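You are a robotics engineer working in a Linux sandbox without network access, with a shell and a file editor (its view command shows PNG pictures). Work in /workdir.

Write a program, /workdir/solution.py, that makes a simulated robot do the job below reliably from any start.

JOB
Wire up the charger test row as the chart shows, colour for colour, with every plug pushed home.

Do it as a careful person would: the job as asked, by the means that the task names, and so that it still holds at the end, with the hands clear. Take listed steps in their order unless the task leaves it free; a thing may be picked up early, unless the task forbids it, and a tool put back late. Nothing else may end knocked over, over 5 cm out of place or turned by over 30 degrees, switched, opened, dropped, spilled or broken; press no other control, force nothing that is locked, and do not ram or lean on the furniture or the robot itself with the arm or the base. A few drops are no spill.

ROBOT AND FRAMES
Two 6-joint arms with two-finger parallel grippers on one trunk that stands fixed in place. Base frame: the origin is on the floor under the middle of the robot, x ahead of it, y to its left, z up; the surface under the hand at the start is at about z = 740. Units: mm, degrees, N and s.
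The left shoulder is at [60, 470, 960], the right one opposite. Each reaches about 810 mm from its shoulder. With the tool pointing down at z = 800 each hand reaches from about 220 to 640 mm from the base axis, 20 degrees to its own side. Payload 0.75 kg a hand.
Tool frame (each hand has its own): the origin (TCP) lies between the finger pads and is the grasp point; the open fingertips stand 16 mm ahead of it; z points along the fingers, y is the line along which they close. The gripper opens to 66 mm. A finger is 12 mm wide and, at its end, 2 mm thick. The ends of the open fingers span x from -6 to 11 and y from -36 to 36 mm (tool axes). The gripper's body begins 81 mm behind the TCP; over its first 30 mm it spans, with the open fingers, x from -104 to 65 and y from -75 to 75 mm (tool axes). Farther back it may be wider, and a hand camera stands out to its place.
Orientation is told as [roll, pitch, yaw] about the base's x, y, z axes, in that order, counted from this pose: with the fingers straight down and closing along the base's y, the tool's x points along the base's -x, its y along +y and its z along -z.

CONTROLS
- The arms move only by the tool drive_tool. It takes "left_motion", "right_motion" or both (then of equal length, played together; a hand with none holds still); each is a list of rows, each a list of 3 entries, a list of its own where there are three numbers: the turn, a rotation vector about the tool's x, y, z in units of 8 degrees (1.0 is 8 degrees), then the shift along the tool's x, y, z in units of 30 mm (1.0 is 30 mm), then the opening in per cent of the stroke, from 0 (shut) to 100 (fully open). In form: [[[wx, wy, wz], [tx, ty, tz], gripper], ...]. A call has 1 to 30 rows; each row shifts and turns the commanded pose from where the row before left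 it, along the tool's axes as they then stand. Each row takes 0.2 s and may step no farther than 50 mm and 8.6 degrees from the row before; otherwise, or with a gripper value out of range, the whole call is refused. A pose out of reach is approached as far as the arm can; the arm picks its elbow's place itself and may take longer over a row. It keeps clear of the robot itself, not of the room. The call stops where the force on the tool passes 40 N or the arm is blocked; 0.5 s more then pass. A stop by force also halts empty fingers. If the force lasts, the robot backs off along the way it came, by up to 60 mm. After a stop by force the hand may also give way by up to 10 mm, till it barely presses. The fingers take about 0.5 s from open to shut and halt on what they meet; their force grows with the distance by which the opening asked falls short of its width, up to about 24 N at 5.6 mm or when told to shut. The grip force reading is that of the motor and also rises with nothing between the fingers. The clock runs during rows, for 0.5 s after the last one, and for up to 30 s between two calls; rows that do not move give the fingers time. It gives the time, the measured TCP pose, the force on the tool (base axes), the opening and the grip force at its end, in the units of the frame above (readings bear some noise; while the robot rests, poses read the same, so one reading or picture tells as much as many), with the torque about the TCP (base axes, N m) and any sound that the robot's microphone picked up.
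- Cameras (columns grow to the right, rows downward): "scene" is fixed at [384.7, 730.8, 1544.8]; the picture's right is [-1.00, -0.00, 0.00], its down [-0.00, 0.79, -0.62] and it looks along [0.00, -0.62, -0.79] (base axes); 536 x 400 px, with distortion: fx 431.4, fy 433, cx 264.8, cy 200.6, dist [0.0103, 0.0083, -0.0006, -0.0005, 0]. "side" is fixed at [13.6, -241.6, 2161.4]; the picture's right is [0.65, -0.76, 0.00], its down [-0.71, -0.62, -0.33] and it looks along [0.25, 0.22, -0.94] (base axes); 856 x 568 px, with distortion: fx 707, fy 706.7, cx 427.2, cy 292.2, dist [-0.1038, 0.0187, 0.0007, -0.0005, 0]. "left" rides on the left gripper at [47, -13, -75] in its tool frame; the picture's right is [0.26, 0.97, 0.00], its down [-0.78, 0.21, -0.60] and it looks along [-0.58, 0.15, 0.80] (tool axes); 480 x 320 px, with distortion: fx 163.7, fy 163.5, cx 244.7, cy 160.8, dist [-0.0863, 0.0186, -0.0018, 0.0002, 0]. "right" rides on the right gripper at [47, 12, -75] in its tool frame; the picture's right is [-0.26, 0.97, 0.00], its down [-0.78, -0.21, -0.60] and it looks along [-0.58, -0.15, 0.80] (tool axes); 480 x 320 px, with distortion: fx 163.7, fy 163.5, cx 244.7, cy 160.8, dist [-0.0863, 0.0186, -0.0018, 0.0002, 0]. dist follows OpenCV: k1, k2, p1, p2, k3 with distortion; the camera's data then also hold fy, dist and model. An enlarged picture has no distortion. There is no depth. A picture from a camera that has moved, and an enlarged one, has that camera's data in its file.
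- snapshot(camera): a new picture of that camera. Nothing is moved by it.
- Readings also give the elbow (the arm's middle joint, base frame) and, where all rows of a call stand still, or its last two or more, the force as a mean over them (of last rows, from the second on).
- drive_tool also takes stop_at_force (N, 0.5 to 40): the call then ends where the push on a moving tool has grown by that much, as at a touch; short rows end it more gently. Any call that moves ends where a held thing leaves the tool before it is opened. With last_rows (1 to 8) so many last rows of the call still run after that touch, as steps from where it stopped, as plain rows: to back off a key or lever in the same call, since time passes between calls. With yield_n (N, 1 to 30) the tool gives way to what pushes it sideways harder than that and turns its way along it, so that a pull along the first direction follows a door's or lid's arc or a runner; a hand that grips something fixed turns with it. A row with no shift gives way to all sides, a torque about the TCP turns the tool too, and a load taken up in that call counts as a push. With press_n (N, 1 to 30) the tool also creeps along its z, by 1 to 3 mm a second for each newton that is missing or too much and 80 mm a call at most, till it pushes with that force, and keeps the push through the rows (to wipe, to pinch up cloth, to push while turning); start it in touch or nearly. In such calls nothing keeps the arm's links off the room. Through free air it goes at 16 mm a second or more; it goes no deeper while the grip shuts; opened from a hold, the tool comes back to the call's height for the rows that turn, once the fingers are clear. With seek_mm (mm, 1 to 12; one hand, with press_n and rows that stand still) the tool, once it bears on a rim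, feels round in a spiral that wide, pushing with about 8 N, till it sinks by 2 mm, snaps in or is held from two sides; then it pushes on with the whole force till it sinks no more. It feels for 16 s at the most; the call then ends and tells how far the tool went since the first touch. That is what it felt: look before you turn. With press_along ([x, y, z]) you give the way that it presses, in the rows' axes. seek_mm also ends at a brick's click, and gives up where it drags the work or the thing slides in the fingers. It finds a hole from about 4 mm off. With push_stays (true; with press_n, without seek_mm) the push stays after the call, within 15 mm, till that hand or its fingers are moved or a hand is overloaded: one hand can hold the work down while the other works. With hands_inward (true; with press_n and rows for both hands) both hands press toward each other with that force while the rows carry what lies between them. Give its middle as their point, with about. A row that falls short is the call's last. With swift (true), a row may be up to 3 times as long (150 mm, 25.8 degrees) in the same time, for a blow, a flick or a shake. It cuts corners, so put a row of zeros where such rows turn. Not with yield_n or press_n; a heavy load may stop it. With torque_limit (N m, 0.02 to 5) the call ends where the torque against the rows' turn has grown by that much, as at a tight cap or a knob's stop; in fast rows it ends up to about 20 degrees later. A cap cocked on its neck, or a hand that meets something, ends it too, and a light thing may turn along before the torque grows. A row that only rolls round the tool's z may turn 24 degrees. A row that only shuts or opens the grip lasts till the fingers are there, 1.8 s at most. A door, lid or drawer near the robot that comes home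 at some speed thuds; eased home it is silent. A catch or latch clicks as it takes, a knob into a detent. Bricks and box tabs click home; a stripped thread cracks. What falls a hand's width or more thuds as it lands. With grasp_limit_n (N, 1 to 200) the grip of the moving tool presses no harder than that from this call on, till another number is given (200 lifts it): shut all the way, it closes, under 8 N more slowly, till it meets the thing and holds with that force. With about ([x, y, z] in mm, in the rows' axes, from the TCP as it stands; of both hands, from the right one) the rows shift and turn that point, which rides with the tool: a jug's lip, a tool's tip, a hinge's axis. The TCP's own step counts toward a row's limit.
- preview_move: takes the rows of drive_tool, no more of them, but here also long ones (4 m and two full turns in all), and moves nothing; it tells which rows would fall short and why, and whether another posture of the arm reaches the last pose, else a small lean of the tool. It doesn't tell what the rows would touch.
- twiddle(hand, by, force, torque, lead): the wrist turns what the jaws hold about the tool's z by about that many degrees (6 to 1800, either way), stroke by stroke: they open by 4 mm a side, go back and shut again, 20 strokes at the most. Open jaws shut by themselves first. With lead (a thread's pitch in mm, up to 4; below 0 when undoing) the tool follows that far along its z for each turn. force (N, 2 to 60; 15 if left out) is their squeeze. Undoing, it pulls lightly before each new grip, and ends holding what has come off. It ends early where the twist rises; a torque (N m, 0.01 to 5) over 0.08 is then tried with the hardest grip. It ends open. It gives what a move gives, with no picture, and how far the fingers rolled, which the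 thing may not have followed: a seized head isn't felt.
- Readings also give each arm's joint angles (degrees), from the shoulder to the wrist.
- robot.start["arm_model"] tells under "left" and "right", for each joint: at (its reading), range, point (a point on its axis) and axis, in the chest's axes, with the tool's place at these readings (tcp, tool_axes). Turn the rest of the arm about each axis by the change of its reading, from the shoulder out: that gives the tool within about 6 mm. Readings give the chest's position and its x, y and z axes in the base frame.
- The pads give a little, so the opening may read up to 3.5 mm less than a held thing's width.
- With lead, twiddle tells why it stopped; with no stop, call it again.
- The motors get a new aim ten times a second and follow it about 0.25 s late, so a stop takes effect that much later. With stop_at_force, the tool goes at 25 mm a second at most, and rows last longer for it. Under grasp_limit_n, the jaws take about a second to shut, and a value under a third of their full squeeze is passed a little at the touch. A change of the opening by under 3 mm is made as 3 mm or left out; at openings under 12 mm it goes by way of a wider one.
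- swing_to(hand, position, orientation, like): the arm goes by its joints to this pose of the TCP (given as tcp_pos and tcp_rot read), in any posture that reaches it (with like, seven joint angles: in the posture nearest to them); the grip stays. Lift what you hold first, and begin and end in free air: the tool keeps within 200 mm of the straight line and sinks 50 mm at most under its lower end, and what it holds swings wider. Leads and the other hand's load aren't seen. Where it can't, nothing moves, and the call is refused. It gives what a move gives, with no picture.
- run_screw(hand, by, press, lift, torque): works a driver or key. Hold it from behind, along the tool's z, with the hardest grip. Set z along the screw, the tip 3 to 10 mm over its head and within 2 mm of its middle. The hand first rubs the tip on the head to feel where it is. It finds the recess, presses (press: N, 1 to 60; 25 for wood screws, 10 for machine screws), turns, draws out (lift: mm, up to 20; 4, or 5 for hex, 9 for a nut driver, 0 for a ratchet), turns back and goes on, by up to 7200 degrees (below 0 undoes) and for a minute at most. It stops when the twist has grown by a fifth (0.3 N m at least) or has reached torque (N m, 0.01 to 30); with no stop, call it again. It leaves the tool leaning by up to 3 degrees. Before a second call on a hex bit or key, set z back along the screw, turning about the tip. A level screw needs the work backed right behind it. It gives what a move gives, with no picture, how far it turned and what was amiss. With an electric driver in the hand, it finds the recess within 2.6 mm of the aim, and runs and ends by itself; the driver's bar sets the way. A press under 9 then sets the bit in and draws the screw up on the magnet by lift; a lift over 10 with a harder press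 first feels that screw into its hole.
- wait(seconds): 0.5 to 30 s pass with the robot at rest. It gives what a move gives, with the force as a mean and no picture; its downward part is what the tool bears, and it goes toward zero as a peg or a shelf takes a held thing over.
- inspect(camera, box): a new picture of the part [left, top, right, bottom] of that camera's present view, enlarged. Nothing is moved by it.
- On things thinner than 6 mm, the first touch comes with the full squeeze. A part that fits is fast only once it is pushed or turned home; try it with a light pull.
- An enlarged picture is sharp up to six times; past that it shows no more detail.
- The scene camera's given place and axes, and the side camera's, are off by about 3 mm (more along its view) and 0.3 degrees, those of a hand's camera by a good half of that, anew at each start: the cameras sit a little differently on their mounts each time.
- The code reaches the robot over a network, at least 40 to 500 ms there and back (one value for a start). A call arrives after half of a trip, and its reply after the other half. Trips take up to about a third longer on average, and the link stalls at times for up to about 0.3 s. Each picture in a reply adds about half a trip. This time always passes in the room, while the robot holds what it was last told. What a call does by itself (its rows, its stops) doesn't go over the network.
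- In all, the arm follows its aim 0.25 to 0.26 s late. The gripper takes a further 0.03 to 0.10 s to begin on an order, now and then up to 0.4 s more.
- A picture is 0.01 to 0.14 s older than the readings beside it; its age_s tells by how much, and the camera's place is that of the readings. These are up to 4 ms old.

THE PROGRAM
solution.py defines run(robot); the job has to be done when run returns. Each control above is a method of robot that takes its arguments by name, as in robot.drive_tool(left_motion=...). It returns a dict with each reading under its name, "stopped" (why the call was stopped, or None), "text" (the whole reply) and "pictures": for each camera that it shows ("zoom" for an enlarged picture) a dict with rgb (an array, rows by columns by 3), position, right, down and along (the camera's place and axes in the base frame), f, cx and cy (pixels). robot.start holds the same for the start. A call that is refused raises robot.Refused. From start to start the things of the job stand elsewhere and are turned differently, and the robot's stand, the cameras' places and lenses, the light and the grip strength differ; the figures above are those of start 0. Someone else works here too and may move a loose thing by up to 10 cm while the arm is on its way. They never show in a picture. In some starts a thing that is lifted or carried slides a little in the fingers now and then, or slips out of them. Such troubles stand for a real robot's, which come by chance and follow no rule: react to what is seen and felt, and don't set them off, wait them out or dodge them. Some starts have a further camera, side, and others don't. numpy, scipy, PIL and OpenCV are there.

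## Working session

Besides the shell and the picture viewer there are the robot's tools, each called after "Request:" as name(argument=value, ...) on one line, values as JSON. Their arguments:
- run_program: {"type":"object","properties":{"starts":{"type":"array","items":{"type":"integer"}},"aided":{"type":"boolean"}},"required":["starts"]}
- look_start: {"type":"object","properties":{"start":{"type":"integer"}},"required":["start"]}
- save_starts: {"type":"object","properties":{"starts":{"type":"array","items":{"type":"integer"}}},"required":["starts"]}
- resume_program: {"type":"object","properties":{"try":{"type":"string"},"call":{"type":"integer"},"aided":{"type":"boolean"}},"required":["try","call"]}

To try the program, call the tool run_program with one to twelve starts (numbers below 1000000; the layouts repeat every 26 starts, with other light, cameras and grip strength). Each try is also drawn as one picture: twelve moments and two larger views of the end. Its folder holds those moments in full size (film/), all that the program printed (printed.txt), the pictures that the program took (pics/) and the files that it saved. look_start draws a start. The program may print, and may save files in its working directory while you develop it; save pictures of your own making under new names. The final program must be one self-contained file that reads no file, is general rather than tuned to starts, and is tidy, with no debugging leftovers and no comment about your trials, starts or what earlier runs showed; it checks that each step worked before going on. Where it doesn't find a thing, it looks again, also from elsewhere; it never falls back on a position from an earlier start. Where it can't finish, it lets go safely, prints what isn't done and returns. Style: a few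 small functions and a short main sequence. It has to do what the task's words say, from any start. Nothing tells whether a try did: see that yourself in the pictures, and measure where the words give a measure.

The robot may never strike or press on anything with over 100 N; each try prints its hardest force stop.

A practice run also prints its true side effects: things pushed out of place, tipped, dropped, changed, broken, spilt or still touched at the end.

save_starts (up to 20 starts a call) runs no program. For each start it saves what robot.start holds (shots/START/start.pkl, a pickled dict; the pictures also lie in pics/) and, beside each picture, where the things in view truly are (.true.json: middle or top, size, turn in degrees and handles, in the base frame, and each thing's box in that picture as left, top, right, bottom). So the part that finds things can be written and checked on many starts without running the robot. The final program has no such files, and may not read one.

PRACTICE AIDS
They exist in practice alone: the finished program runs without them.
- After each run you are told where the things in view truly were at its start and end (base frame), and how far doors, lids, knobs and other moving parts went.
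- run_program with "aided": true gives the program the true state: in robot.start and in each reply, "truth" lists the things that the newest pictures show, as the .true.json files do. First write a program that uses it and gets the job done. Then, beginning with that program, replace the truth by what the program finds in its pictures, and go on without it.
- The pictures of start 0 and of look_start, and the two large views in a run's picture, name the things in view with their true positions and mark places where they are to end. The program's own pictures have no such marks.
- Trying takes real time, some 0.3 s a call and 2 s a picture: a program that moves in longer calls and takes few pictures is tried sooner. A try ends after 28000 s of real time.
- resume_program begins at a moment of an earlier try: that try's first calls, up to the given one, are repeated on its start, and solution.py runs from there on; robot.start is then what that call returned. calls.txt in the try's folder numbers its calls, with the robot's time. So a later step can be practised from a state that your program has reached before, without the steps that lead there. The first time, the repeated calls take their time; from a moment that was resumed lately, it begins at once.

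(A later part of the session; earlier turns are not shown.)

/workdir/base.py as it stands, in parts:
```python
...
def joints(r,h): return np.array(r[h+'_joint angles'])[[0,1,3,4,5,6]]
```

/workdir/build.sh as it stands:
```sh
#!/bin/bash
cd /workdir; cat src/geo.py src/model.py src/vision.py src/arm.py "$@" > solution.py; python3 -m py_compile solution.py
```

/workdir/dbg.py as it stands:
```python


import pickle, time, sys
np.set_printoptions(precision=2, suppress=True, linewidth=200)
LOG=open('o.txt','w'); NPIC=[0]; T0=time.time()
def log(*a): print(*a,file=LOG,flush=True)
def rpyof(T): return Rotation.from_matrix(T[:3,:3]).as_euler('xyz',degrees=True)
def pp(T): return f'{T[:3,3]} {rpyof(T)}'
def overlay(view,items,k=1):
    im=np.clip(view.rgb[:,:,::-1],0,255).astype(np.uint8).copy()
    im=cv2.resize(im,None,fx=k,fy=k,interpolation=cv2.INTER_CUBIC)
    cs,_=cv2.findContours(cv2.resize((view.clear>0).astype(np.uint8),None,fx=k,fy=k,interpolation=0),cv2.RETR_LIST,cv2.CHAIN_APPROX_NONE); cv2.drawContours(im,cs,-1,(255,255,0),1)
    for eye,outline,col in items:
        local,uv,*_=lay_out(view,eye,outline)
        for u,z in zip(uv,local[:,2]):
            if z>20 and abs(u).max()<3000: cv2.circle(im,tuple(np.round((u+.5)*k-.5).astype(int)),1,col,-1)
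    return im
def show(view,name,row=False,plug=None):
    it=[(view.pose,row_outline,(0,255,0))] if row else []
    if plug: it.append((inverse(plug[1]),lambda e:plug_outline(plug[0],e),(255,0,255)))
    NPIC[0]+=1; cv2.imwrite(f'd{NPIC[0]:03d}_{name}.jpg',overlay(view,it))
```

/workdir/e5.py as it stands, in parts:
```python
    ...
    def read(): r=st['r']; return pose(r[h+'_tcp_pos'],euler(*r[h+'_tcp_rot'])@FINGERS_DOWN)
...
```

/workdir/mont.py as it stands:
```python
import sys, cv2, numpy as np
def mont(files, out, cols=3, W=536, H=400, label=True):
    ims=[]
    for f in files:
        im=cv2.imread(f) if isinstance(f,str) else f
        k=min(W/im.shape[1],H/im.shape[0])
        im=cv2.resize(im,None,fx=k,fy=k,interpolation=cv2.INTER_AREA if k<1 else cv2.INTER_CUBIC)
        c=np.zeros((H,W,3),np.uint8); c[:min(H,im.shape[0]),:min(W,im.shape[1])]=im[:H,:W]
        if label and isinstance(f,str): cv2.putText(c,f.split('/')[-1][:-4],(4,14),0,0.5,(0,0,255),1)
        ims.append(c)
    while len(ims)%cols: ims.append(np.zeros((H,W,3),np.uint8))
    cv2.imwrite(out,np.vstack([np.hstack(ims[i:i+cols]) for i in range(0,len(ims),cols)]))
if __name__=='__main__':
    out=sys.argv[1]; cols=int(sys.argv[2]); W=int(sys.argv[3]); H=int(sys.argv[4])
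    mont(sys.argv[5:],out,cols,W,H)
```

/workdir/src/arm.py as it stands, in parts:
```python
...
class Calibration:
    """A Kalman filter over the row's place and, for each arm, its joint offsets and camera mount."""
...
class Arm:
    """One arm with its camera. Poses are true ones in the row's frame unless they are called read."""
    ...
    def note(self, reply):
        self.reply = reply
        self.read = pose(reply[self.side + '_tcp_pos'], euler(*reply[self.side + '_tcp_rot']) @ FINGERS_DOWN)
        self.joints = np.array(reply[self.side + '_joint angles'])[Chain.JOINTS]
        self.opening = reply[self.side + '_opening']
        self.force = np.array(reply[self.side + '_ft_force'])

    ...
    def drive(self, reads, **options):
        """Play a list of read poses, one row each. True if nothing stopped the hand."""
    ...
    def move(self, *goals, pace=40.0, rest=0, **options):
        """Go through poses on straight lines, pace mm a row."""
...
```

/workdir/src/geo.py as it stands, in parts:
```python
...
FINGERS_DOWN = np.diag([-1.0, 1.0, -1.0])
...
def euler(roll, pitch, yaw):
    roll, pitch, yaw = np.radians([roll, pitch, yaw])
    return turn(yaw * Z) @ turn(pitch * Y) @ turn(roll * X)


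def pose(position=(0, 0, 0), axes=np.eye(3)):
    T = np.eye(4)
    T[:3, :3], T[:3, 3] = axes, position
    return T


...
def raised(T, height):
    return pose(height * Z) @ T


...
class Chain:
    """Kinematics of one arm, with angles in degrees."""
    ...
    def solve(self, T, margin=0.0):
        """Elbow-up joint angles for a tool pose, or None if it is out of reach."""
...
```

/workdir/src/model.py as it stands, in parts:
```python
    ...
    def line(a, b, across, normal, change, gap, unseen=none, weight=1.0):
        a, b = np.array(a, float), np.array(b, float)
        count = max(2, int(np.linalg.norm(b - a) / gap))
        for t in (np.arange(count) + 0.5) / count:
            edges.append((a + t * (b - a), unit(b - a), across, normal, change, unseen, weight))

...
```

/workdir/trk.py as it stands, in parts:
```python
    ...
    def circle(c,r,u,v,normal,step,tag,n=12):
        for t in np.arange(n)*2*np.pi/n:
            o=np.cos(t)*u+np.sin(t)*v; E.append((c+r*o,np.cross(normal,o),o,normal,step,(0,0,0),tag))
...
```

Request:
run_program(starts=[25], aided=true)

```text
start 25: the program ran to its end; ended at 140 s after 81 calls; force stops 8, the hardest at 43 N; side effects: none; picture: runs/011_start25/film.png
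truly, at the start (base frame, mm): red lead middle [471.0, 219.0, 744.0]; red plug middle [486.0, 381.0, 746.0], turned 0.0 degrees; red plug middle [430.0, 62.0, 746.0], turned 160.0 degrees; yellow lead middle [365.0, -228.0, 743.0]; yellow plug middle [367.0, -60.0, 746.0], turned 0.0 degrees; yellow plug middle [364.0, -396.0, 746.0], turned 179.0 degrees; green lead middle [332.0, 6.0, 742.0]; green plug middle [352.0, 321.0, 746.0], turned -3.0 degrees; green plug middle [313.0, -309.0, 746.0], turned 177.0 degrees; black lead middle [501.0, 6.0, 743.0]; black plug middle [523.0, 203.0, 746.0], turned -7.0 degrees; black plug middle [473.0, -190.0, 746.0], turned 172.0 degrees; blue lead middle [267.0, 38.0, 742.0]; blue plug middle [304.0, 351.0, 746.0], turned -7.0 degrees; blue plug middle [229.0, -275.0, 746.0], turned 173.0 degrees; white lead middle [460.0, 130.0, 743.0]
truly, at the end (base frame, mm): red lead middle [428.0, 247.0, 746.0]; red plug middle [526.0, 357.0, 748.0], turned -71.0 degrees; red plug middle [420.0, 95.0, 746.0], turned -165.0 degrees; yellow lead middle [365.0, -228.0, 743.0]; yellow plug middle [367.0, -60.0, 746.0], turned 0.0 degrees; yellow plug middle [364.0, -396.0, 746.0], turned 179.0 degrees; green lead middle [332.0, 6.0, 742.0]; green plug middle [352.0, 321.0, 746.0], turned -3.0 degrees; green plug middle [313.0, -309.0, 746.0], turned 177.0 degrees; black lead middle [501.0, 6.0, 743.0]; black plug middle [523.0, 203.0, 746.0], turned -7.0 degrees; black plug middle [473.0, -190.0, 746.0], turned 172.0 degrees; blue lead middle [351.0, 70.0, 745.0]; blue plug middle [543.0, 261.0, 786.0], turned -77.0 degrees; blue plug middle [239.0, -217.0, 746.0], turned 164.0 degrees; white lead middle [459.0, 131.0, 743.0]
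```

```bash
cd /workdir/runs/011_start25 && cat o.txt && python3 ../../mont.py ../../m.png 4 400 280 d*_ready.jpg d*_p15.jpg d*_p22.jpg d*_p30.jpg d*_pos.jpg d*_end.jpg d*_front.jpg
```

```text
row 1.1990920305252075 [525.87 -22.17 740.  ] [ 0.   0.  -6.5]
left (131, 0.7797619047619048, array([ 0.26,  0.61,  0.22, -0.21,  2.95, -3.78]))
left (183, 0.7721518987341772, array([-4.72, -3.25, -3.2 , -0.07, -0.47, -0.25]))
left (309, 0.7103448275862069, array([ 0.23,  2.27,  1.66,  0.43, -0.58, -0.17]))
left (149, 0.9197530864197531, array([ 0.79, -0.57, -1.15, -0.09, -0.02, -0.03]))
truth [-88.36 395.9    6.35] [ 0.    0.   96.36]
seen [-88.37 400.28   2.99] [ 1.89  1.24 96.13] 50 0.9433962264150944
err [0.48 0.3  2.25]
err [-0.54  0.16 -0.58] [ 5.7 -2.7  3.8]
err [ 0.21 -0.45  0.11] [-13.1   6.3   4.4]
pre [-88.57 400.75   4.48] [ 0.45  0.26 95.71] [-1.64  0.   15.24] [-180.  -35. -180.] [-1.36  2.23 16.93] [-179.94  -35.21 -179.48] 0.6363636363636364
closed 10.9 27.5
lifted [-2.04  1.94 17.13] [-179.69  -34.44  179.5 ] 13 0.8666666666666667 world [-92.21 399.96  33.61] [ 1.18 -0.56 96.74] tip [-94.91  76.8    5.84]
row (77, 0.7129629629629629, array([ 0.01,  0.26,  1.38, -0.25,  0.16,  0.06]))
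row (103, 0.8956521739130435, array([ 0.27,  0.41, -0.03, -0.11, -0.01,  0.06]))
front [-2.27  1.88 18.28] [-179.16  -33.22  178.57] 15 0.9375 world [-35.91 344.74  26.16] [ 0.16 -1.2   0.12] tip [-12.91  -1.21  -1.36]
tip [-4.99  0.41 -0.54] [ 0.62  0.36 -0.72] [-8.3  3.8  6.1]
tip [-3.4   0.76 -0.27] [-0.31  0.38  0.49] [-8.4  2.8  5.9]
tip [-4.9  -1.19 -1.16] [-0.32 -0.12  0.32] [ 4.  -1.8 -3.3]
ready [-2.45  1.94 18.62] [-179.22  -32.63  178.44] 15 0.9375 world [-27.56 344.74  26.6 ] [-0.45 -0.71  0.44] tip [-4.57 -1.08 -1.11]
  truth {'name': 'red plug', 'centre': [535.0, 318.0, 768.0], 'size': [12.0, 12.0, 46.0], 'yaw': -97.0, 'tilt': 89, 'foot_top_z': [762.0, 775.0]}
(['time: 70.1', 'the left tool went since the first touch: [20.7, 0.2, 6.4]', 'stops so far: 1, the hardest at 40 N', 'stopped in row 3 (left hand): the force on the tool passed its limit at 40 N (the readings are from after the stop); the commanded pose is now the measured one'], array([ 2.8, -1.5,  1.8]), [-20.88, 3.65, 4.76], ['chest position', 'chest axes', 'stops so far', 'stopped in row 3 (left hand)', 'truth', 'pictures'])
tip [21.71 -1.41  4.3 ]
  truth {'name': 'red plug', 'centre': [552.0, 316.0, 777.0], 'size': [12.0, 12.0, 46.0], 'yaw': -96.0, 'tilt': 32, 'foot_top_z': [755.0, 800.0]}
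(['time: 72.6', 'stops so far: 2, the hardest at 40 N', 'stopped in row 4 (left hand): the force on the tool passed its limit at 40 N (the readings are from after the stop); the commanded pose is now the measured one'], array([ 4.3, -2.4,  0.6]), [-16.47, 4.46, 5.38], ['chest position', 'chest axes', 'stops so far', 'stopped in row 4 (left hand)', 'truth', 'pictures'])
tip [21.83 -1.65  2.3 ]
  truth {'name': 'red plug', 'centre': [552.0, 315.0, 776.0], 'size': [12.0, 12.0, 46.0], 'yaw': -96.0, 'tilt': 31, 'foot_top_z': [753.0, 799.0]}
(['time: 75.0', 'stops so far: 3, the hardest at 43 N', 'stopped in row 4 (left hand): the force on the tool passed its limit at 43 N (the readings are from after the stop); the commanded pose is now the measured one'], array([ 5. , -2.5,  1.5]), [-16.85, 4.58, 4.78], ['chest position', 'chest axes', 'stops so far', 'stopped in row 4 (left hand)', 'truth', 'pictures'])
tip [21.99 -2.28 -0.57]
  truth {'name': 'red plug', 'centre': [552.0, 315.0, 774.0], 'size': [12.0, 12.0, 46.0], 'yaw': -96.0, 'tilt': 30, 'foot_top_z': [751.0, 797.0]}
pushed [ 0.74  1.84 19.74] [-178.79  -30.83  177.66] 5 0.22727272727272727 world [ -2.88 343.07  26.8 ] [1.08 2.79 2.39] tip [20.08 -1.97 -2.31]
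(['time: 78.9', 'stops so far: 4, the hardest at 43 N', 'stopped in row 7 (left hand): the force on the tool passed its limit at 40 N (the readings are from after the stop); the commanded pose is now the measured one'], array([ 4. , -0.9,  3.1]), None, ['chest position', 'chest axes', 'stops so far', 'stopped in row 7 (left hand)', 'truth', 'pictures'])
tip [21.6  -2.34 -1.8 ]
  truth {'name': 'red plug', 'centre': [552.0, 314.0, 774.0], 'size': [12.0, 12.0, 46.0], 'yaw': -96.0, 'tilt': 29, 'foot_top_z': [750.0, 797.0]}
  truth {'name': 'red plug', 'centre': [526.0, 357.0, 748.0], 'size': [12.0, 12.0, 46.0], 'yaw': -71.0, 'tilt': 80, 'foot_top_z': [738.0, 758.0]}
truth [-267.1   347.1     5.96] [ 0.    0.   89.32]
seen [-265.52  351.5     3.05] [ 0.59  0.73 89.49] 56 1.0
err [ 0.32 -0.48  3.04]
err [-0.56  0.43  0.01] [-7.   5.4 10.6]
err [-0.03  0.18  0.01] [-8.4  6.8  7.3]
pre [-265.9   351.91    4.17] [ 0.92  0.34 89.81] [-1.81  0.   14.13] [-180.  -25. -180.] [-1.55  2.77 16.04] [-178.86  -25.47  179.4 ] 0.8
closed 17.1 28.1
lifted [-2.21  1.44 15.26] [ 179.44  -24.48 -178.39] 20 0.8695652173913043 world [-265.17  353.56   39.95] [ 0.3  -1.06 87.73] tip [-264.26   84.54  -25.72]
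row (163, 0.8190954773869347, array([-0.24, -0.1 , -0.02, -0.02,  0.01,  0.1 ]))
row (153, 0.9216867469879518, array([-0.32,  0.16, -0.04,  0.01, -0.05,  0.08]))
front [-2.01  1.37 15.04] [ 179.67  -24.   -179.08] 19 0.9047619047619048 world [-38.36 291.17  65.03] [-0.25 -0.6   0.57] tip [-15.36  -0.6   -0.83]
tip [-3.88  0.64  0.01] [0.24 0.17 0.39] [-12.3   5.3   2. ]
tip [-4.13  0.28 -2.25] [-0.05  0.21 -0.05] [ 8.3 -4.8 -0.6]
tip [-4.57  0.77 -2.54] [ 0.04  0.2  -0.01] [ 5.1 -2.1 -2.6]
ready [-1.53  1.17 14.05] [ 179.59  -25.29 -179.1 ] 19 0.95 world [-28.41 292.56  64.35] [-0.04  1.49  0.02] tip [-5.42  0.57 -2.35]
  truth {'name': 'blue plug', 'centre': [531.0, 267.0, 805.0], 'size': [18.0, 12.0, 45.0], 'yaw': -96.0, 'tilt': 90, 'foot_top_z': [799.0, 812.0]}
(['time: 124.1', 'the left tool went since the first touch: [0.9, -1.3, -1.6]', 'stops so far: 5, the hardest at 43 N', 'stopped in row 3 (left hand): the force on the tool passed its limit at 40 N (the readings are from after the stop); the commanded pose is now the measured one'], array([ 5.5, -3. ,  2.1]), [-20.95, 5.55, 1.96], ['chest position', 'chest axes', 'stops so far', 'stopped in row 3 (left hand)', 'truth', 'pictures'])
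tip [ 2.36 -1.99  0.79]
  truth {'name': 'blue plug', 'centre': [537.0, 263.0, 810.0], 'size': [18.0, 12.0, 45.0], 'yaw': -96.0, 'tilt': 89, 'foot_top_z': [804.0, 817.0]}
(['time: 126.8', 'stops so far: 6, the hardest at 43 N', 'stopped in row 5 (left hand): the force on the tool passed its limit at 40 N (the readings are from after the stop); the commanded pose is now the measured one'], array([ 8.3, -5.1,  0.2]), [-20.0, 7.98, 3.58], ['chest position', 'chest axes', 'stops so far', 'stopped in row 5 (left hand)', 'truth', 'pictures'])
tip [ 3.59 -2.84 -5.49]
  truth {'name': 'blue plug', 'centre': [537.0, 263.0, 806.0], 'size': [18.0, 12.0, 45.0], 'yaw': -95.0, 'tilt': 96, 'foot_top_z': [797.0, 814.0]}
(['time: 130.6', 'stops so far: 7, the hardest at 43 N', 'stopped in row 8 (left hand): the force on the tool passed its limit at 40 N (the readings are from after the stop); the commanded pose is now the measured one'], array([-1.3, -0.1,  3.5]), [-29.52, 11.79, 1.58], ['chest position', 'chest axes', 'stops so far', 'stopped in row 8 (left hand)', 'truth', 'pictures'])
tip [ 19.92  -5.32 -18.8 ]
  truth {'name': 'blue plug', 'centre': [547.0, 259.0, 793.0], 'size': [18.0, 12.0, 45.0], 'yaw': -96.0, 'tilt': 148, 'foot_top_z': [770.0, 815.0]}
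pushed [ 1.33  1.15 13.27] [ 179.81  -26.07 -179.38] 5 0.21739130434782608 world [ -6.59 286.3   51.02] [2.52 9.52 0.57] tip [ 16.09  -5.47 -18.89]
(['time: 134.4', 'stops so far: 8, the hardest at 43 N', 'stopped in row 7 (left hand): the force on the tool passed its limit at 40 N (the readings are from after the stop); the commanded pose is now the measured one'], array([ 5.4, -3.7,  4. ]), None, ['chest position', 'chest axes', 'stops so far', 'stopped in row 7 (left hand)', 'truth', 'pictures'])
tip [ 19.21  -5.58 -19.89]
  truth {'name': 'blue plug', 'centre': [546.0, 259.0, 793.0], 'size': [18.0, 12.0, 45.0], 'yaw': -96.0, 'tilt': 147, 'foot_top_z': [770.0, 815.0]}
  truth {'name': 'blue plug', 'centre': [543.0, 261.0, 786.0], 'size': [18.0, 12.0, 45.0], 'yaw': -77.0, 'tilt': 139, 'foot_top_z': [764.0, 809.0]}
```

View /workdir/m.png

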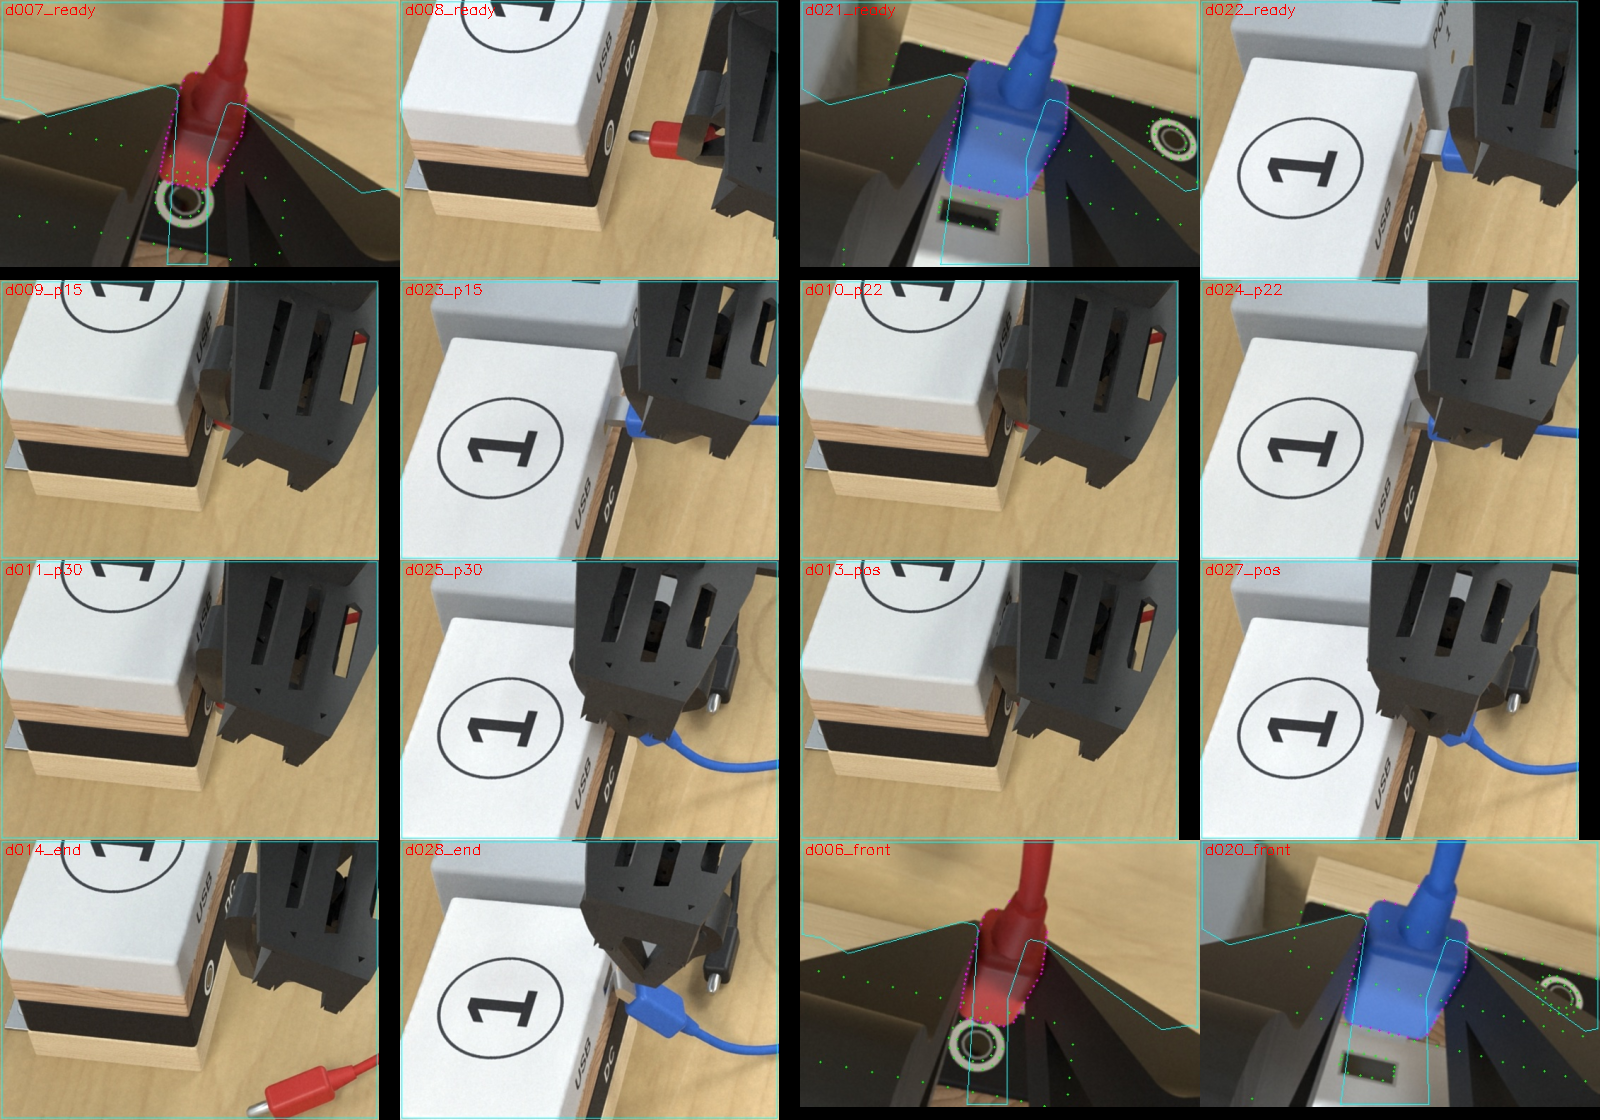

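```bash
cd /workdir && cat > e8.py <<'EOF'
def run(robot):
    row=pose([525.9,-22.2,740],euler(0,0,-6.5))
    cal=Calibration(row); a=Arm(robot,'left',cal)
    T=pose([-90,200,90],euler(0,-30,0)@FINGERS_DOWN)
    a.move(raised(T,100),T,rest=2)
    D=[]
    def rec(tag): D.append((tag,a.aim.copy(),a.read.copy(),a.joints.copy(),a.force.copy(),a.reply['time']))
    def step(d,n,tag,rest=0):
        a.drive([pose(np.array(d)*(i+1)/n)@a.aim for i in range(n)]+[pose(np.array(d))@a.aim]*rest); rec(tag)
    rec('0')
    for name,ax in (('x',X),('y',Y),('z',Z)):
        for s,c in ((1,12),(-1,20),(1,14)):
            for i in range(c): step(s*ax*1.0,2,name)
    for i in range(4): a.drive([a.aim]*5); rec('rest')
    for i in range(3): a.note(robot.wait(seconds=3)); rec('wait')
    for rep in range(3):
        step([-20,0,0],2,'back')
        step([12,0,0],6,'fwd')
        for i in range(4): step([2,0,0],2,'fwd2')
    for rep in range(3):
        step([-20,0,0],2,'back')
        step([20,0,0],20,'slow')
    pickle.dump((D,a.chain),open('D.pkl','wb')) if 0 else pickle.dump(D,open('D.pkl','wb'))
EOF
./build.sh dbg.py e8.py
```

```text
(no output)
```

Request:
run_program(starts=[25])

```text
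start 25: the program ran to its end; ended at 264 s after 170 calls; force stops 0; side effects: none; picture: runs/012_start25/film.png
truly, at the start (base frame, mm): red lead middle [471.0, 219.0, 744.0]; red plug middle [486.0, 381.0, 746.0], turned 0.0 degrees; red plug middle [430.0, 62.0, 746.0], turned 160.0 degrees; yellow lead middle [365.0, -228.0, 743.0]; yellow plug middle [367.0, -60.0, 746.0], turned 0.0 degrees; yellow plug middle [364.0, -396.0, 746.0], turned 179.0 degrees; green lead middle [332.0, 6.0, 742.0]; green plug middle [352.0, 321.0, 746.0], turned -3.0 degrees; green plug middle [313.0, -309.0, 746.0], turned 177.0 degrees; black lead middle [501.0, 6.0, 743.0]; black plug middle [523.0, 203.0, 746.0], turned -7.0 degrees; black plug middle [473.0, -190.0, 746.0], turned 172.0 degrees; blue lead middle [267.0, 38.0, 742.0]; blue plug middle [304.0, 351.0, 746.0], turned -7.0 degrees; blue plug middle [229.0, -275.0, 746.0], turned 173.0 degrees; white lead middle [460.0, 130.0, 743.0]
truly, at the end (base frame, mm): red lead middle [471.0, 219.0, 744.0]; red plug middle [486.0, 381.0, 746.0], turned 0.0 degrees; red plug middle [430.0, 62.0, 746.0], turned 160.0 degrees; yellow lead middle [365.0, -228.0, 743.0]; yellow plug middle [367.0, -60.0, 746.0], turned 0.0 degrees; yellow plug middle [364.0, -396.0, 746.0], turned 179.0 degrees; green lead middle [332.0, 6.0, 742.0]; green plug middle [352.0, 321.0, 746.0], turned -3.0 degrees; green plug middle [313.0, -309.0, 746.0], turned 177.0 degrees; black lead middle [501.0, 6.0, 743.0]; black plug middle [523.0, 203.0, 746.0], turned -7.0 degrees; black plug middle [473.0, -190.0, 746.0], turned 172.0 degrees; blue lead middle [267.0, 38.0, 742.0]; blue plug middle [304.0, 351.0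, 746.0], turned -7.0 degrees; blue plug middle [229.0, -275.0, 746.0], turned 173.0 degrees; white lead middle [460.0, 130.0, 743.0]
```

```bash
cd /workdir && cat src/geo.py src/model.py src/vision.py src/arm.py dbg.py | sed "s/LOG=open('o.txt','w')/LOG=sys.stdout/" > lib.py && cat > an8.py <<'EOF'
from lib import *
import matplotlib; matplotlib.use('Agg'); import matplotlib.pyplot as plt
st=pickle.load(open('shots/25/start.pkl','rb')); ch=Chain(st,'left')
D=pickle.load(open(sys.argv[1],'rb'))
qa=np.array([ch.solve(d[1],-9) for d in D]); qr=np.array([ch.solve(d[2],-9) for d in D]); qj=np.array([d[3] for d in D])
pa=np.array([d[1][:3,3] for d in D]); pr=np.array([d[2][:3,3] for d in D]); F=np.array([d[4] for d in D])
fig,ax=plt.subplots(5,2,figsize=(16,14))
for j in range(6):
    A=ax[j//2,j%2]; A.plot(qa[:,j]-qa[0,j],'.-',label='aim'); A.plot(qr[:,j]-qa[0,j],'.-',label='read'); A.set_title('j%d'%(j+1)); A.grid()
for j in range(3):
    A=ax[3+j//2,j%2]; A.plot(pa[:,j]-pa[0,j],'.-'); A.plot(pr[:,j]-pa[0,j],'.-'); A.set_title('xyz'[j]); A.grid()
ax[4,1].plot(F); plt.tight_layout(); plt.savefig('m.png',dpi=80)
print(np.diff([d[5] for d in D])[:10])
EOF
python3 an8.py runs/012_start25/D.pkl
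```

```text
Traceback (most recent call last):
  File "/workdir/an8.py", line 2, in <module>
    import matplotlib; matplotlib.use('Agg'); import matplotlib.pyplot as plt
    ^^^^^^^^^^^^^^^^^
ModuleNotFoundError: No module named 'matplotlib'
```

View /workdir/m.png

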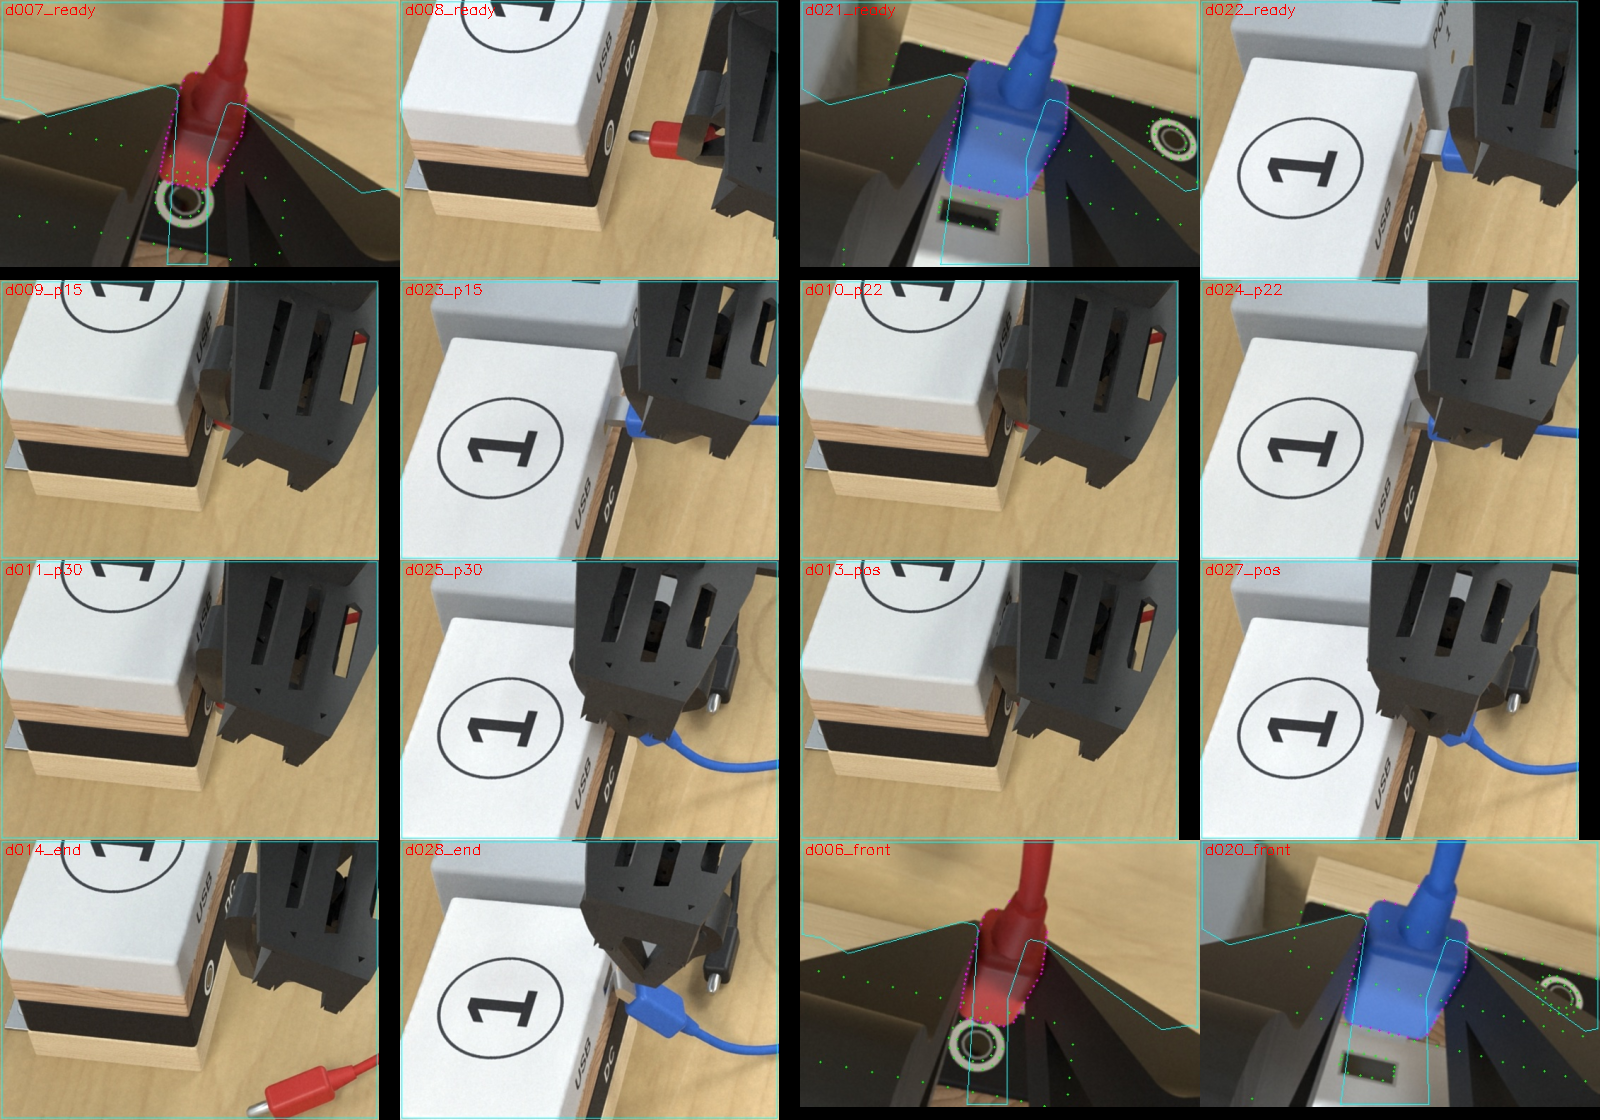

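```bash
cd /workdir && cat > plot.py <<'EOF'
import cv2, numpy as np
def panel(series,title,W=760,H=230):
    im=np.full((H,W,3),255,np.uint8); lo=min(np.nanmin(s) for s in series); hi=max(np.nanmax(s) for s in series)+1e-9
    st=10**np.floor(np.log10((hi-lo)/2)); 
    if (hi-lo)/st>10: st*=2
    Y=lambda v:int(H-10-(v-lo)/(hi-lo)*(H-25))
    for v in np.arange(np.ceil(lo/st)*st,hi,st): cv2.line(im,(0,Y(v)),(W,Y(v)),(220,220,220)); cv2.putText(im,'%.3g'%round(v,6),(0,Y(v)),0,0.35,(0,0,0))
    for s,c in zip(series,[(200,0,0),(0,0,220),(0,150,0),(0,150,200),(150,0,150),(0,0,0)]):
        P=np.array([(int(30+i*(W-40)/len(s)),Y(v)) for i,v in enumerate(s)]); cv2.polylines(im,[P],False,c,1,cv2.LINE_AA)
        for p in P: cv2.circle(im,tuple(p),1,c,-1)
    cv2.putText(im,title,(W//2,12),0,0.5,(0,0,0)); return im
def grid(ps,out='m.png',cols=2):
    while len(ps)%cols: ps.append(ps[0]*0)
    cv2.imwrite(out,np.vstack([np.hstack(ps[i:i+cols]) for i in range(0,len(ps),cols)]))
EOF
cat > an8.py <<'EOF'
from lib import *
from plot import *
st=pickle.load(open('shots/25/start.pkl','rb')); ch=Chain(st,'left')
D=pickle.load(open(sys.argv[1],'rb'))
qa=np.array([ch.solve(d[1],-9) for d in D]); qr=np.array([ch.solve(d[2],-9) for d in D]); qj=np.array([d[3] for d in D])
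pa=np.array([d[1][:3,3] for d in D]); pr=np.array([d[2][:3,3] for d in D]); F=np.array([d[4] for d in D])
grid([panel([qa[:,j]-qa[0,j],qr[:,j]-qa[0,j]],'j%d'%(j+1)) for j in range(6)]+[panel([pa[:,j]-pa[0,j],pr[:,j]-pa[0,j]],'xyz'[j]) for j in range(3)]+[panel(list(F.T),'F')])
print(np.diff([d[5] for d in D])[:10])
EOF
python3 an8.py runs/012_start25/D.pkl
```

```text
[1.4 1.4 1.4 1.3 1.5 1.4 1.4 1.4 1.4 1.4]
```

View /workdir/m.png

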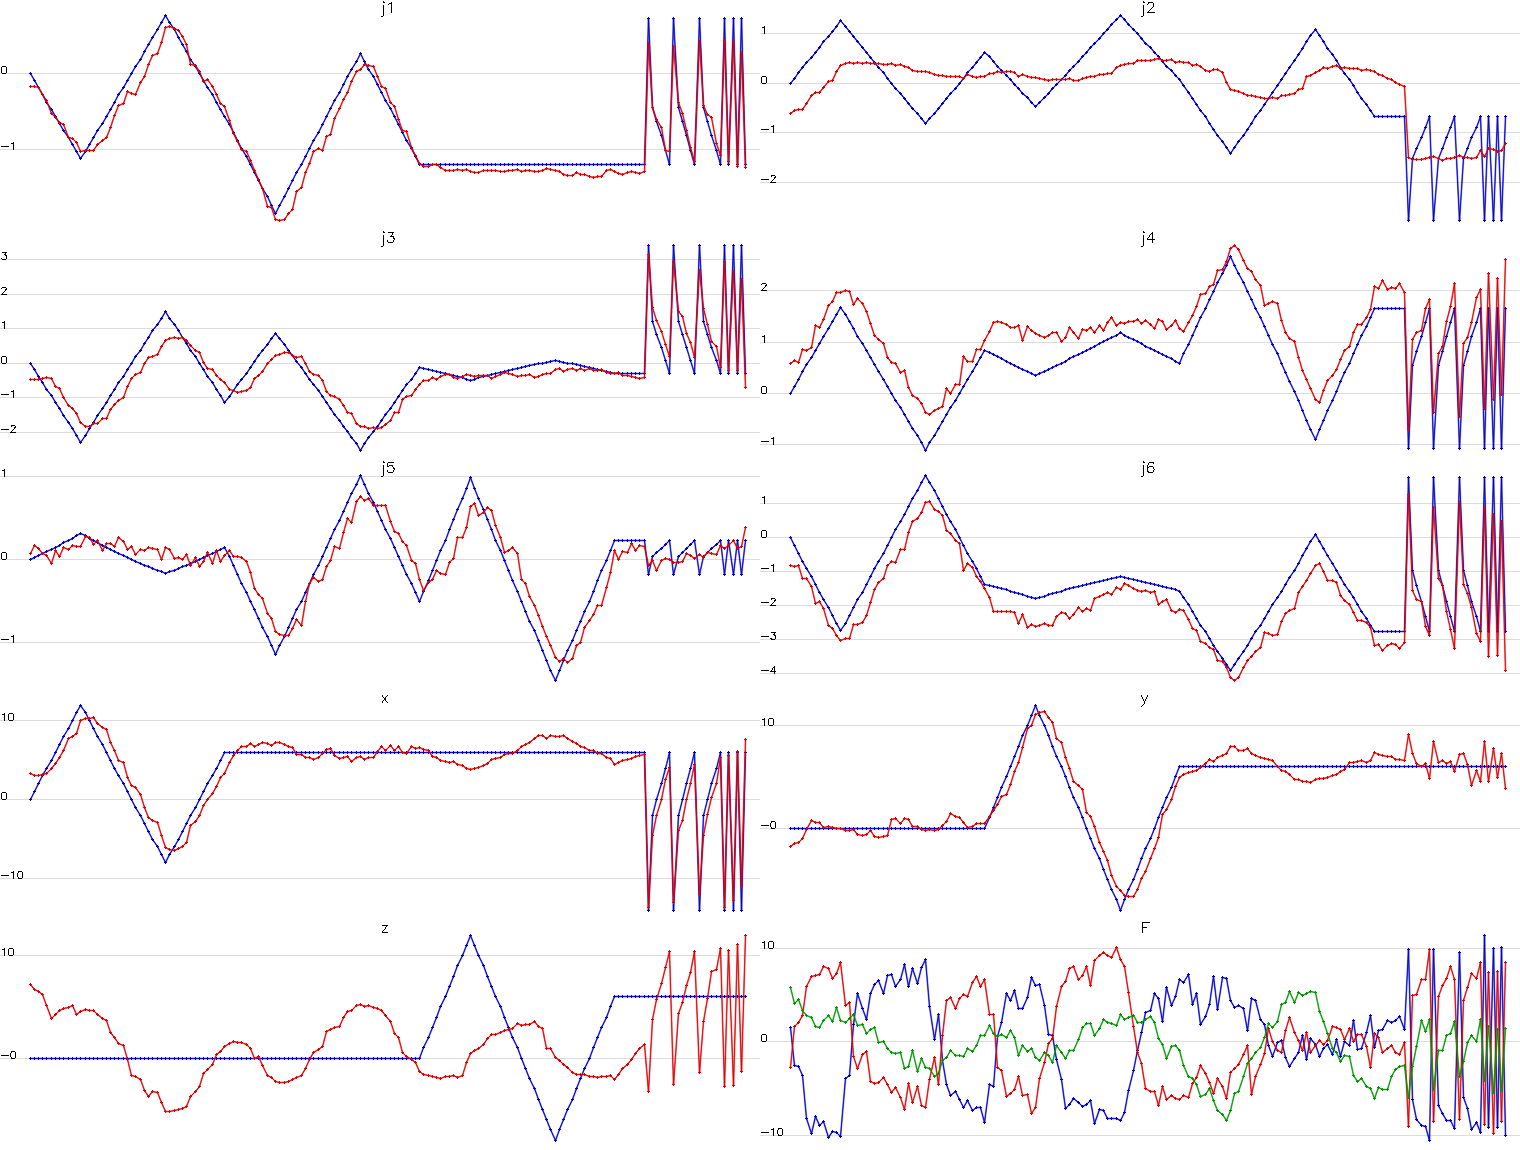

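```bash
cd /workdir && cat > an8b.py <<'EOF'
from lib import *
st=pickle.load(open('shots/25/start.pkl','rb')); ch=Chain(st,'left')
D=pickle.load(open(sys.argv[1],'rb'))
for i,d in enumerate(D):
    if i<14 or 54<i<66 or 136<i<153: print(i,d[0],d[1][:3,3]-D[0][1][:3,3],d[2][:3,3]-D[0][1][:3,3],rpyof(d[2]@pose(axes=FINGERS_DOWN)),d[3],ch.solve(d[2],-9)-d[3],d[4])
EOF
python3 an8b.py runs/012_start25/D.pkl
```

```text
0 0 [0. 0. 0.] [ 3.29 -1.79  7.21] [ -0.6 -30.6  -6.3] [ 42.   25.  106.3 -37.8  28.1  66.1] [ 0.04 -0.08  0.   -0.   -0.03 -0.07] [ 1.5 -2.8  5.8]
1 x [1. 0. 0.] [ 3.09 -1.49  6.71] [ -0.5 -30.5  -6.3] [ 42.   25.  106.3 -37.9  28.1  66.1] [ 0.04 -0.03 -0.01  0.16  0.07 -0.11] [-2.5  1.6  4.1]
2 x [2. 0. 0.] [ 3.09 -1.39  6.51] [ -0.5 -30.5  -6.3] [ 42.   25.  106.3 -37.8  28.1  66.1] [ 0.03 -0.01  0.01  0.02  0.04 -0.07] [-2.6  2.   4.5]
3 x [3. 0. 0.] [ 3.19 -0.99  6.21] [ -0.5 -30.4  -6.4] [ 42.   25.1 106.3 -37.7  28.1  65.9] [-0.07 -0.1   0.03  0.18 -0.03 -0.26] [-3.6  2.8  3.3]
4 x [4. 0. 0.] [ 3.29 -0.19  5.11] [ -0.4 -30.3  -6.4] [ 41.8  25.2 106.3 -37.5  28.1  65.5] [ 0.06 -0.09  0.06 -0.05 -0.05  0.14] [-8.2  5.9  2.8]
5 x [5. 0. 0.] [3.99 0.71 3.81] [ -0.3 -30.2  -6.5] [ 41.7  25.3 106.2 -37.4  28.1  65.3] [-0.01 -0.01  0.12 -0.08 -0.15  0.09] [-9.8  7.   2.6]
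6 x [6. 0. 0.] [4.59 0.51 4.21] [ -0.3 -30.1  -6.5] [ 41.6  25.4 106.1 -37.1  28.1  64.9] [ 0.03 -0.07 -0.01  0.05  0.01  0.01] [-8.   7.1  1.6]
7 x [7. 0. 0.] [5.39 0.51 4.61] [ -0.4 -30.2  -6.4] [ 41.6  25.4 106.  -37.   28.1  64.9] [-0.04 -0.06  0.02 -0.1  -0.06  0.06] [-9.   7.2  1.5]
8 x [8. 0. 0.] [6.19 0.01 4.81] [ -0.4 -30.2  -6.4] [ 41.5  25.5 105.8 -37.   28.1  64.8] [ 0.04 -0.05 -0.02  0.07  0.04 -0.04] [-8.5  8.   2.3]
9 x [9. 0. 0.] [7.69 0.11 4.91] [ -0.4 -30.2  -6.5] [ 41.4  25.6 105.5 -36.7  28.1  64.3] [-0.03 -0.03  0.03  0.03  0.02 -0.05] [-10.2   7.8   2.8]
10 x [10.  0.  0.] [7.99 0.01 5.11] [ -0.4 -30.2  -6.5] [ 41.4  25.6 105.5 -36.7  28.1  64.3] [-0.05 -0.01 -0.05  0.11  0.06 -0.15] [-9.6  6.8  2.2]
11 x [11.  0.  0.] [ 8.39 -0.09  4.21] [ -0.4 -30.1  -6.5] [ 41.3  25.8 105.3 -36.6  28.1  64.1] [ 0.   -0.04  0.02  0.18  0.05 -0.13] [-9.7  7.3  3.7]
12 x [12.  0.  0.] [ 9.99 -0.09  4.51] [ -0.4 -30.2  -6.5] [ 41.2  25.9 105.1 -36.5  28.1  63.9] [-0.02 -0.02 -0.03  0.09  0.05 -0.09] [-10.1   8.5   2.3]
13 x [11.  0.  0.] [10.29 -0.29  4.71] [ -0.4 -30.2  -6.4] [ 41.2  25.9 105.  -36.5  28.1  63.9] [-0.01  0.02 -0.06  0.13  0.17 -0.04] [-3.9  3.9  2. ]
55 y [6. 9. 0.] [ 7.29  7.81 -0.69] [  0.1 -29.8  -6.5] [ 40.7  25.7 106.5 -37.2  27.5  64.4] [-0.01  0.01  0.03 -0.14  0.03  0.19] [ 3.6 -5.7 -0.4]
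56 y [ 6. 10.  0.] [ 7.09  9.71 -1.69] [  0.1 -29.6  -6.5] [ 40.5  25.7 106.8 -37.2  27.3  64.3] [-0.04 -0.03 -0.02  0.12  0.05 -0.09] [ 4.7 -5.6 -1. ]
57 y [ 6. 11.  0.] [ 6.89 10.01 -1.89] [  0.1 -29.6  -6.5] [ 40.4  25.7 106.8 -37.2  27.3  64.3] [ 0.05 -0.05  0.07  0.05 -0.01 -0.02] [ 6.9 -7.7 -0.7]
58 y [ 6. 12.  0.] [ 7.29 11.11 -2.29] [  0.1 -29.6  -6.5] [ 40.3  25.7 106.9 -37.2  27.2  64.2] [-0.01 -0.06  0.08 -0.01 -0.07  0.02] [ 6.  -7.  -1.7]
59 y [ 6. 11.  0.] [ 7.19 11.31 -2.39] [  0.1 -29.6  -6.5] [ 40.3  25.7 107.  -37.2  27.2  64.2] [-0.02 -0.07  0.04 -0.05 -0.11  0.06] [ 6.1 -3.9 -2. ]
60 y [ 6. 10.  0.] [ 6.99 11.41 -2.39] [  0.1 -29.6  -6.5] [ 40.3  25.6 107.  -37.2  27.1  64.2] [-0.01 -0.    0.09 -0.08 -0.02  0.1 ] [ 3.9 -2.2 -1.1]
61 y [6. 9. 0.] [ 6.69 10.81 -2.29] [  0.1 -29.6  -6.6] [ 40.3  25.6 107.  -37.2  27.1  64.2] [ 0.06 -0.01  0.07 -0.04 -0.02  0.04] [ 0.8 -0.2 -1.5]
62 y [6. 8. 0.] [ 6.59 10.31 -2.09] [  0.1 -29.6  -6.6] [ 40.4  25.6 107.  -37.2  27.1  64.2] [ 0.02  0.    0.01 -0.    0.06  0.04] [ 0.7  0.3 -2.2]
63 y [6. 7. 0.] [ 5.69  8.71 -1.89] [  0.  -29.6  -6.5] [ 40.7  25.6 107.  -37.3  27.2  64.6] [-0.04  0.01 -0.07  0.11  0.06 -0.09] [-1.9  3.8 -0.4]
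64 y [6. 6. 0.] [ 5.69  8.31 -1.69] [  0.  -29.7  -6.6] [ 40.7  25.6 106.9 -37.3  27.2  64.6] [ 0.   -0.01  0.06 -0.07 -0.01  0.02] [-4.   5.9 -1.1]
65 y [6. 5. 0.] [ 5.29  6.91 -0.99] [  0.1 -29.7  -6.7] [ 40.9  25.6 106.8 -37.3  27.4  64.6] [ 0.01  0.   -0.04  0.01  0.08 -0.01] [-7.1  6.4 -1.8]
137 z [6. 6. 5.] [ 5.19  6.61 -1.69] [  0.2 -29.4  -6.6] [ 40.9  25.8 106.5 -36.7  27.7  64.1] [ 0.04 -0.01 -0.03 -0.04  0.14  0.08] [ 2.8 -2.8 -5. ]
138 z [6. 6. 6.] [ 4.39  7.41 -2.09] [  0.4 -29.1  -6.7] [ 40.9  25.8 106.5 -36.3  28.   63.7] [ 0.02 -0.03 -0.02  0.01  0.11 -0.02] [-0.6  0.9 -6.1]
139 rest [6. 6. 6.] [ 4.69  7.21 -1.59] [  0.3 -29.2  -6.7] [ 40.9  25.7 106.5 -36.3  28.   63.7] [-0.    0.01 -0.   -0.03 -0.   -0.02] [ 1.2  0.5 -4.9]
140 rest [6. 6. 6.] [ 4.99  7.11 -0.99] [  0.3 -29.2  -6.7] [ 40.9  25.7 106.4 -36.3  28.1  63.7] [-0.02 -0.02  0.01  0.12 -0.01 -0.2 ] [ 1.3 -1.1 -5.1]
141 rest [6. 6. 6.] [ 5.09  7.01 -0.59] [  0.3 -29.3  -6.7] [ 40.9  25.7 106.4 -36.3  28.1  63.7] [ 0.   -0.07  0.03 -0.06 -0.02 -0.03] [ 2.3 -0.7 -5.1]
142 rest [6. 6. 6.] [ 5.19  7.01 -0.19] [  0.3 -29.3  -6.6] [ 40.9  25.6 106.4 -36.3  28.1  63.7] [ 0.01  0.01 -0.03 -0.02  0.09  0.01] [ 2.1 -0.4 -3.7]
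143 wait [6. 6. 6.] [5.49 6.71 0.41] [  0.2 -29.4  -6.6] [ 40.9  25.6 106.4 -36.3  28.1  63.7] [ 0.   -0.05 -0.03 -0.04  0.    0.  ] [ 2.3 -1.1 -3. ]
144 wait [6. 6. 6.] [5.59 6.71 0.91] [  0.2 -29.4  -6.6] [ 40.9  25.5 106.3 -36.3  28.1  63.6] [-0.01 -0.    0.03  0.06  0.07 -0.02] [ 2.7 -1.4 -2.7]
145 wait [6. 6. 6.] [5.69 6.61 1.31] [  0.2 -29.5  -6.6] [ 40.9  25.4 106.3 -36.3  28.2  63.6] [ 0.02  0.05  0.06 -0.12 -0.05  0.16] [ 1.3 -0.1 -2.5]
146 back [-14.   6.   6.] [-13.71   9.11  -3.29] [  0.8 -29.   -6.7] [ 42.6  24.1 109.9 -39.   27.9  68. ] [ 0.   -0.07  0.02 -0.08  0.02  0.1 ] [ 9.8 -9.1 -6. ]
147 fwd [-2.  6.  6.] [-4.51  7.31  3.71] [  0.2 -29.5  -6.8] [ 41.8  24.  108.4 -37.4  27.9  65.5] [-0.04 -0.01 -0.01  0.06  0.09 -0.21] [-6.2  4.9 -2.6]
148 fwd2 [0. 6. 6.] [-2.01  6.31  5.71] [ -0.1 -29.8  -6.7] [ 41.6  24.  108.  -37.3  28.   65.1] [ 0.   -0.02  0.02  0.1  -0.14 -0.1 ] [-8.3  5.  -0.5]
149 fwd2 [2. 6. 6.] [-0.01  6.01  7.31] [ -0.2 -30.   -6.5] [ 41.5  24.  107.6 -37.1  28.   64.9] [-0.   -0.01  0.08 -0.06 -0.01  0.06] [-8.9  6.6  2.3]
150 fwd2 [4. 6. 6.] [2.59 6.31 8.81] [ -0.3 -30.1  -6.5] [ 41.2  24.  107.3 -36.7  28.   64.2] [ 0.    0.01  0.01 -0.03  0.01  0.02] [-9.1  6.6  1.1]
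151 fwd2 [6. 6. 6.] [ 4.09  4.81 10.41] [ -0.5 -30.3  -6.5] [ 41.2  24.1 106.9 -36.5  28.   63.9] [-0.01 -0.07  0.05 -0.05 -0.    0.05] [-10.5   9.8   2.4]
152 back [-14.   6.   6.] [-13.01   8.41  -2.59] [  0.7 -29.   -6.7] [ 42.6  24.1 109.7 -38.8  28.   67.8] [-0.03 -0.06  0.01  0.05 -0.03 -0.08] [ 9.9 -8.5 -5.1]
```

```bash
cd /workdir/runs/011_start25 && grep -n inspect calls.txt | cut -c1-110 | sed -n '10,16p;28,34p'; python3 - <<'EOF'
import cv2,numpy as np
a=[cv2.imread(f)[150:320,130:330] for f in ('d006_front.jpg','d007_ready.jpg','d020_front.jpg','d021_ready.jpg')]
cv2.imwrite('../../m.png',np.vstack([np.hstack([cv2.resize(x,None,fx=3,fy=3,interpolation=cv2.INTER_CUBIC) for x in a[i:i+2]]) for i in (0,2)]))
EOF
```

```text
26:26 42.3 s inspect
29:29 45.9 s inspect
33:33 50.2 s inspect
34:34 51.1 s inspect
36:36 70.6 s inspect
38:38 73.0 s inspect
40:40 75.5 s inspect
71:71 124.6 s inspect
73:73 127.4 s inspect
75:75 131.1 s inspect
76:76 131.9 s inspect
78:78 135.0 s inspect
81:81 139.1 s inspect
```

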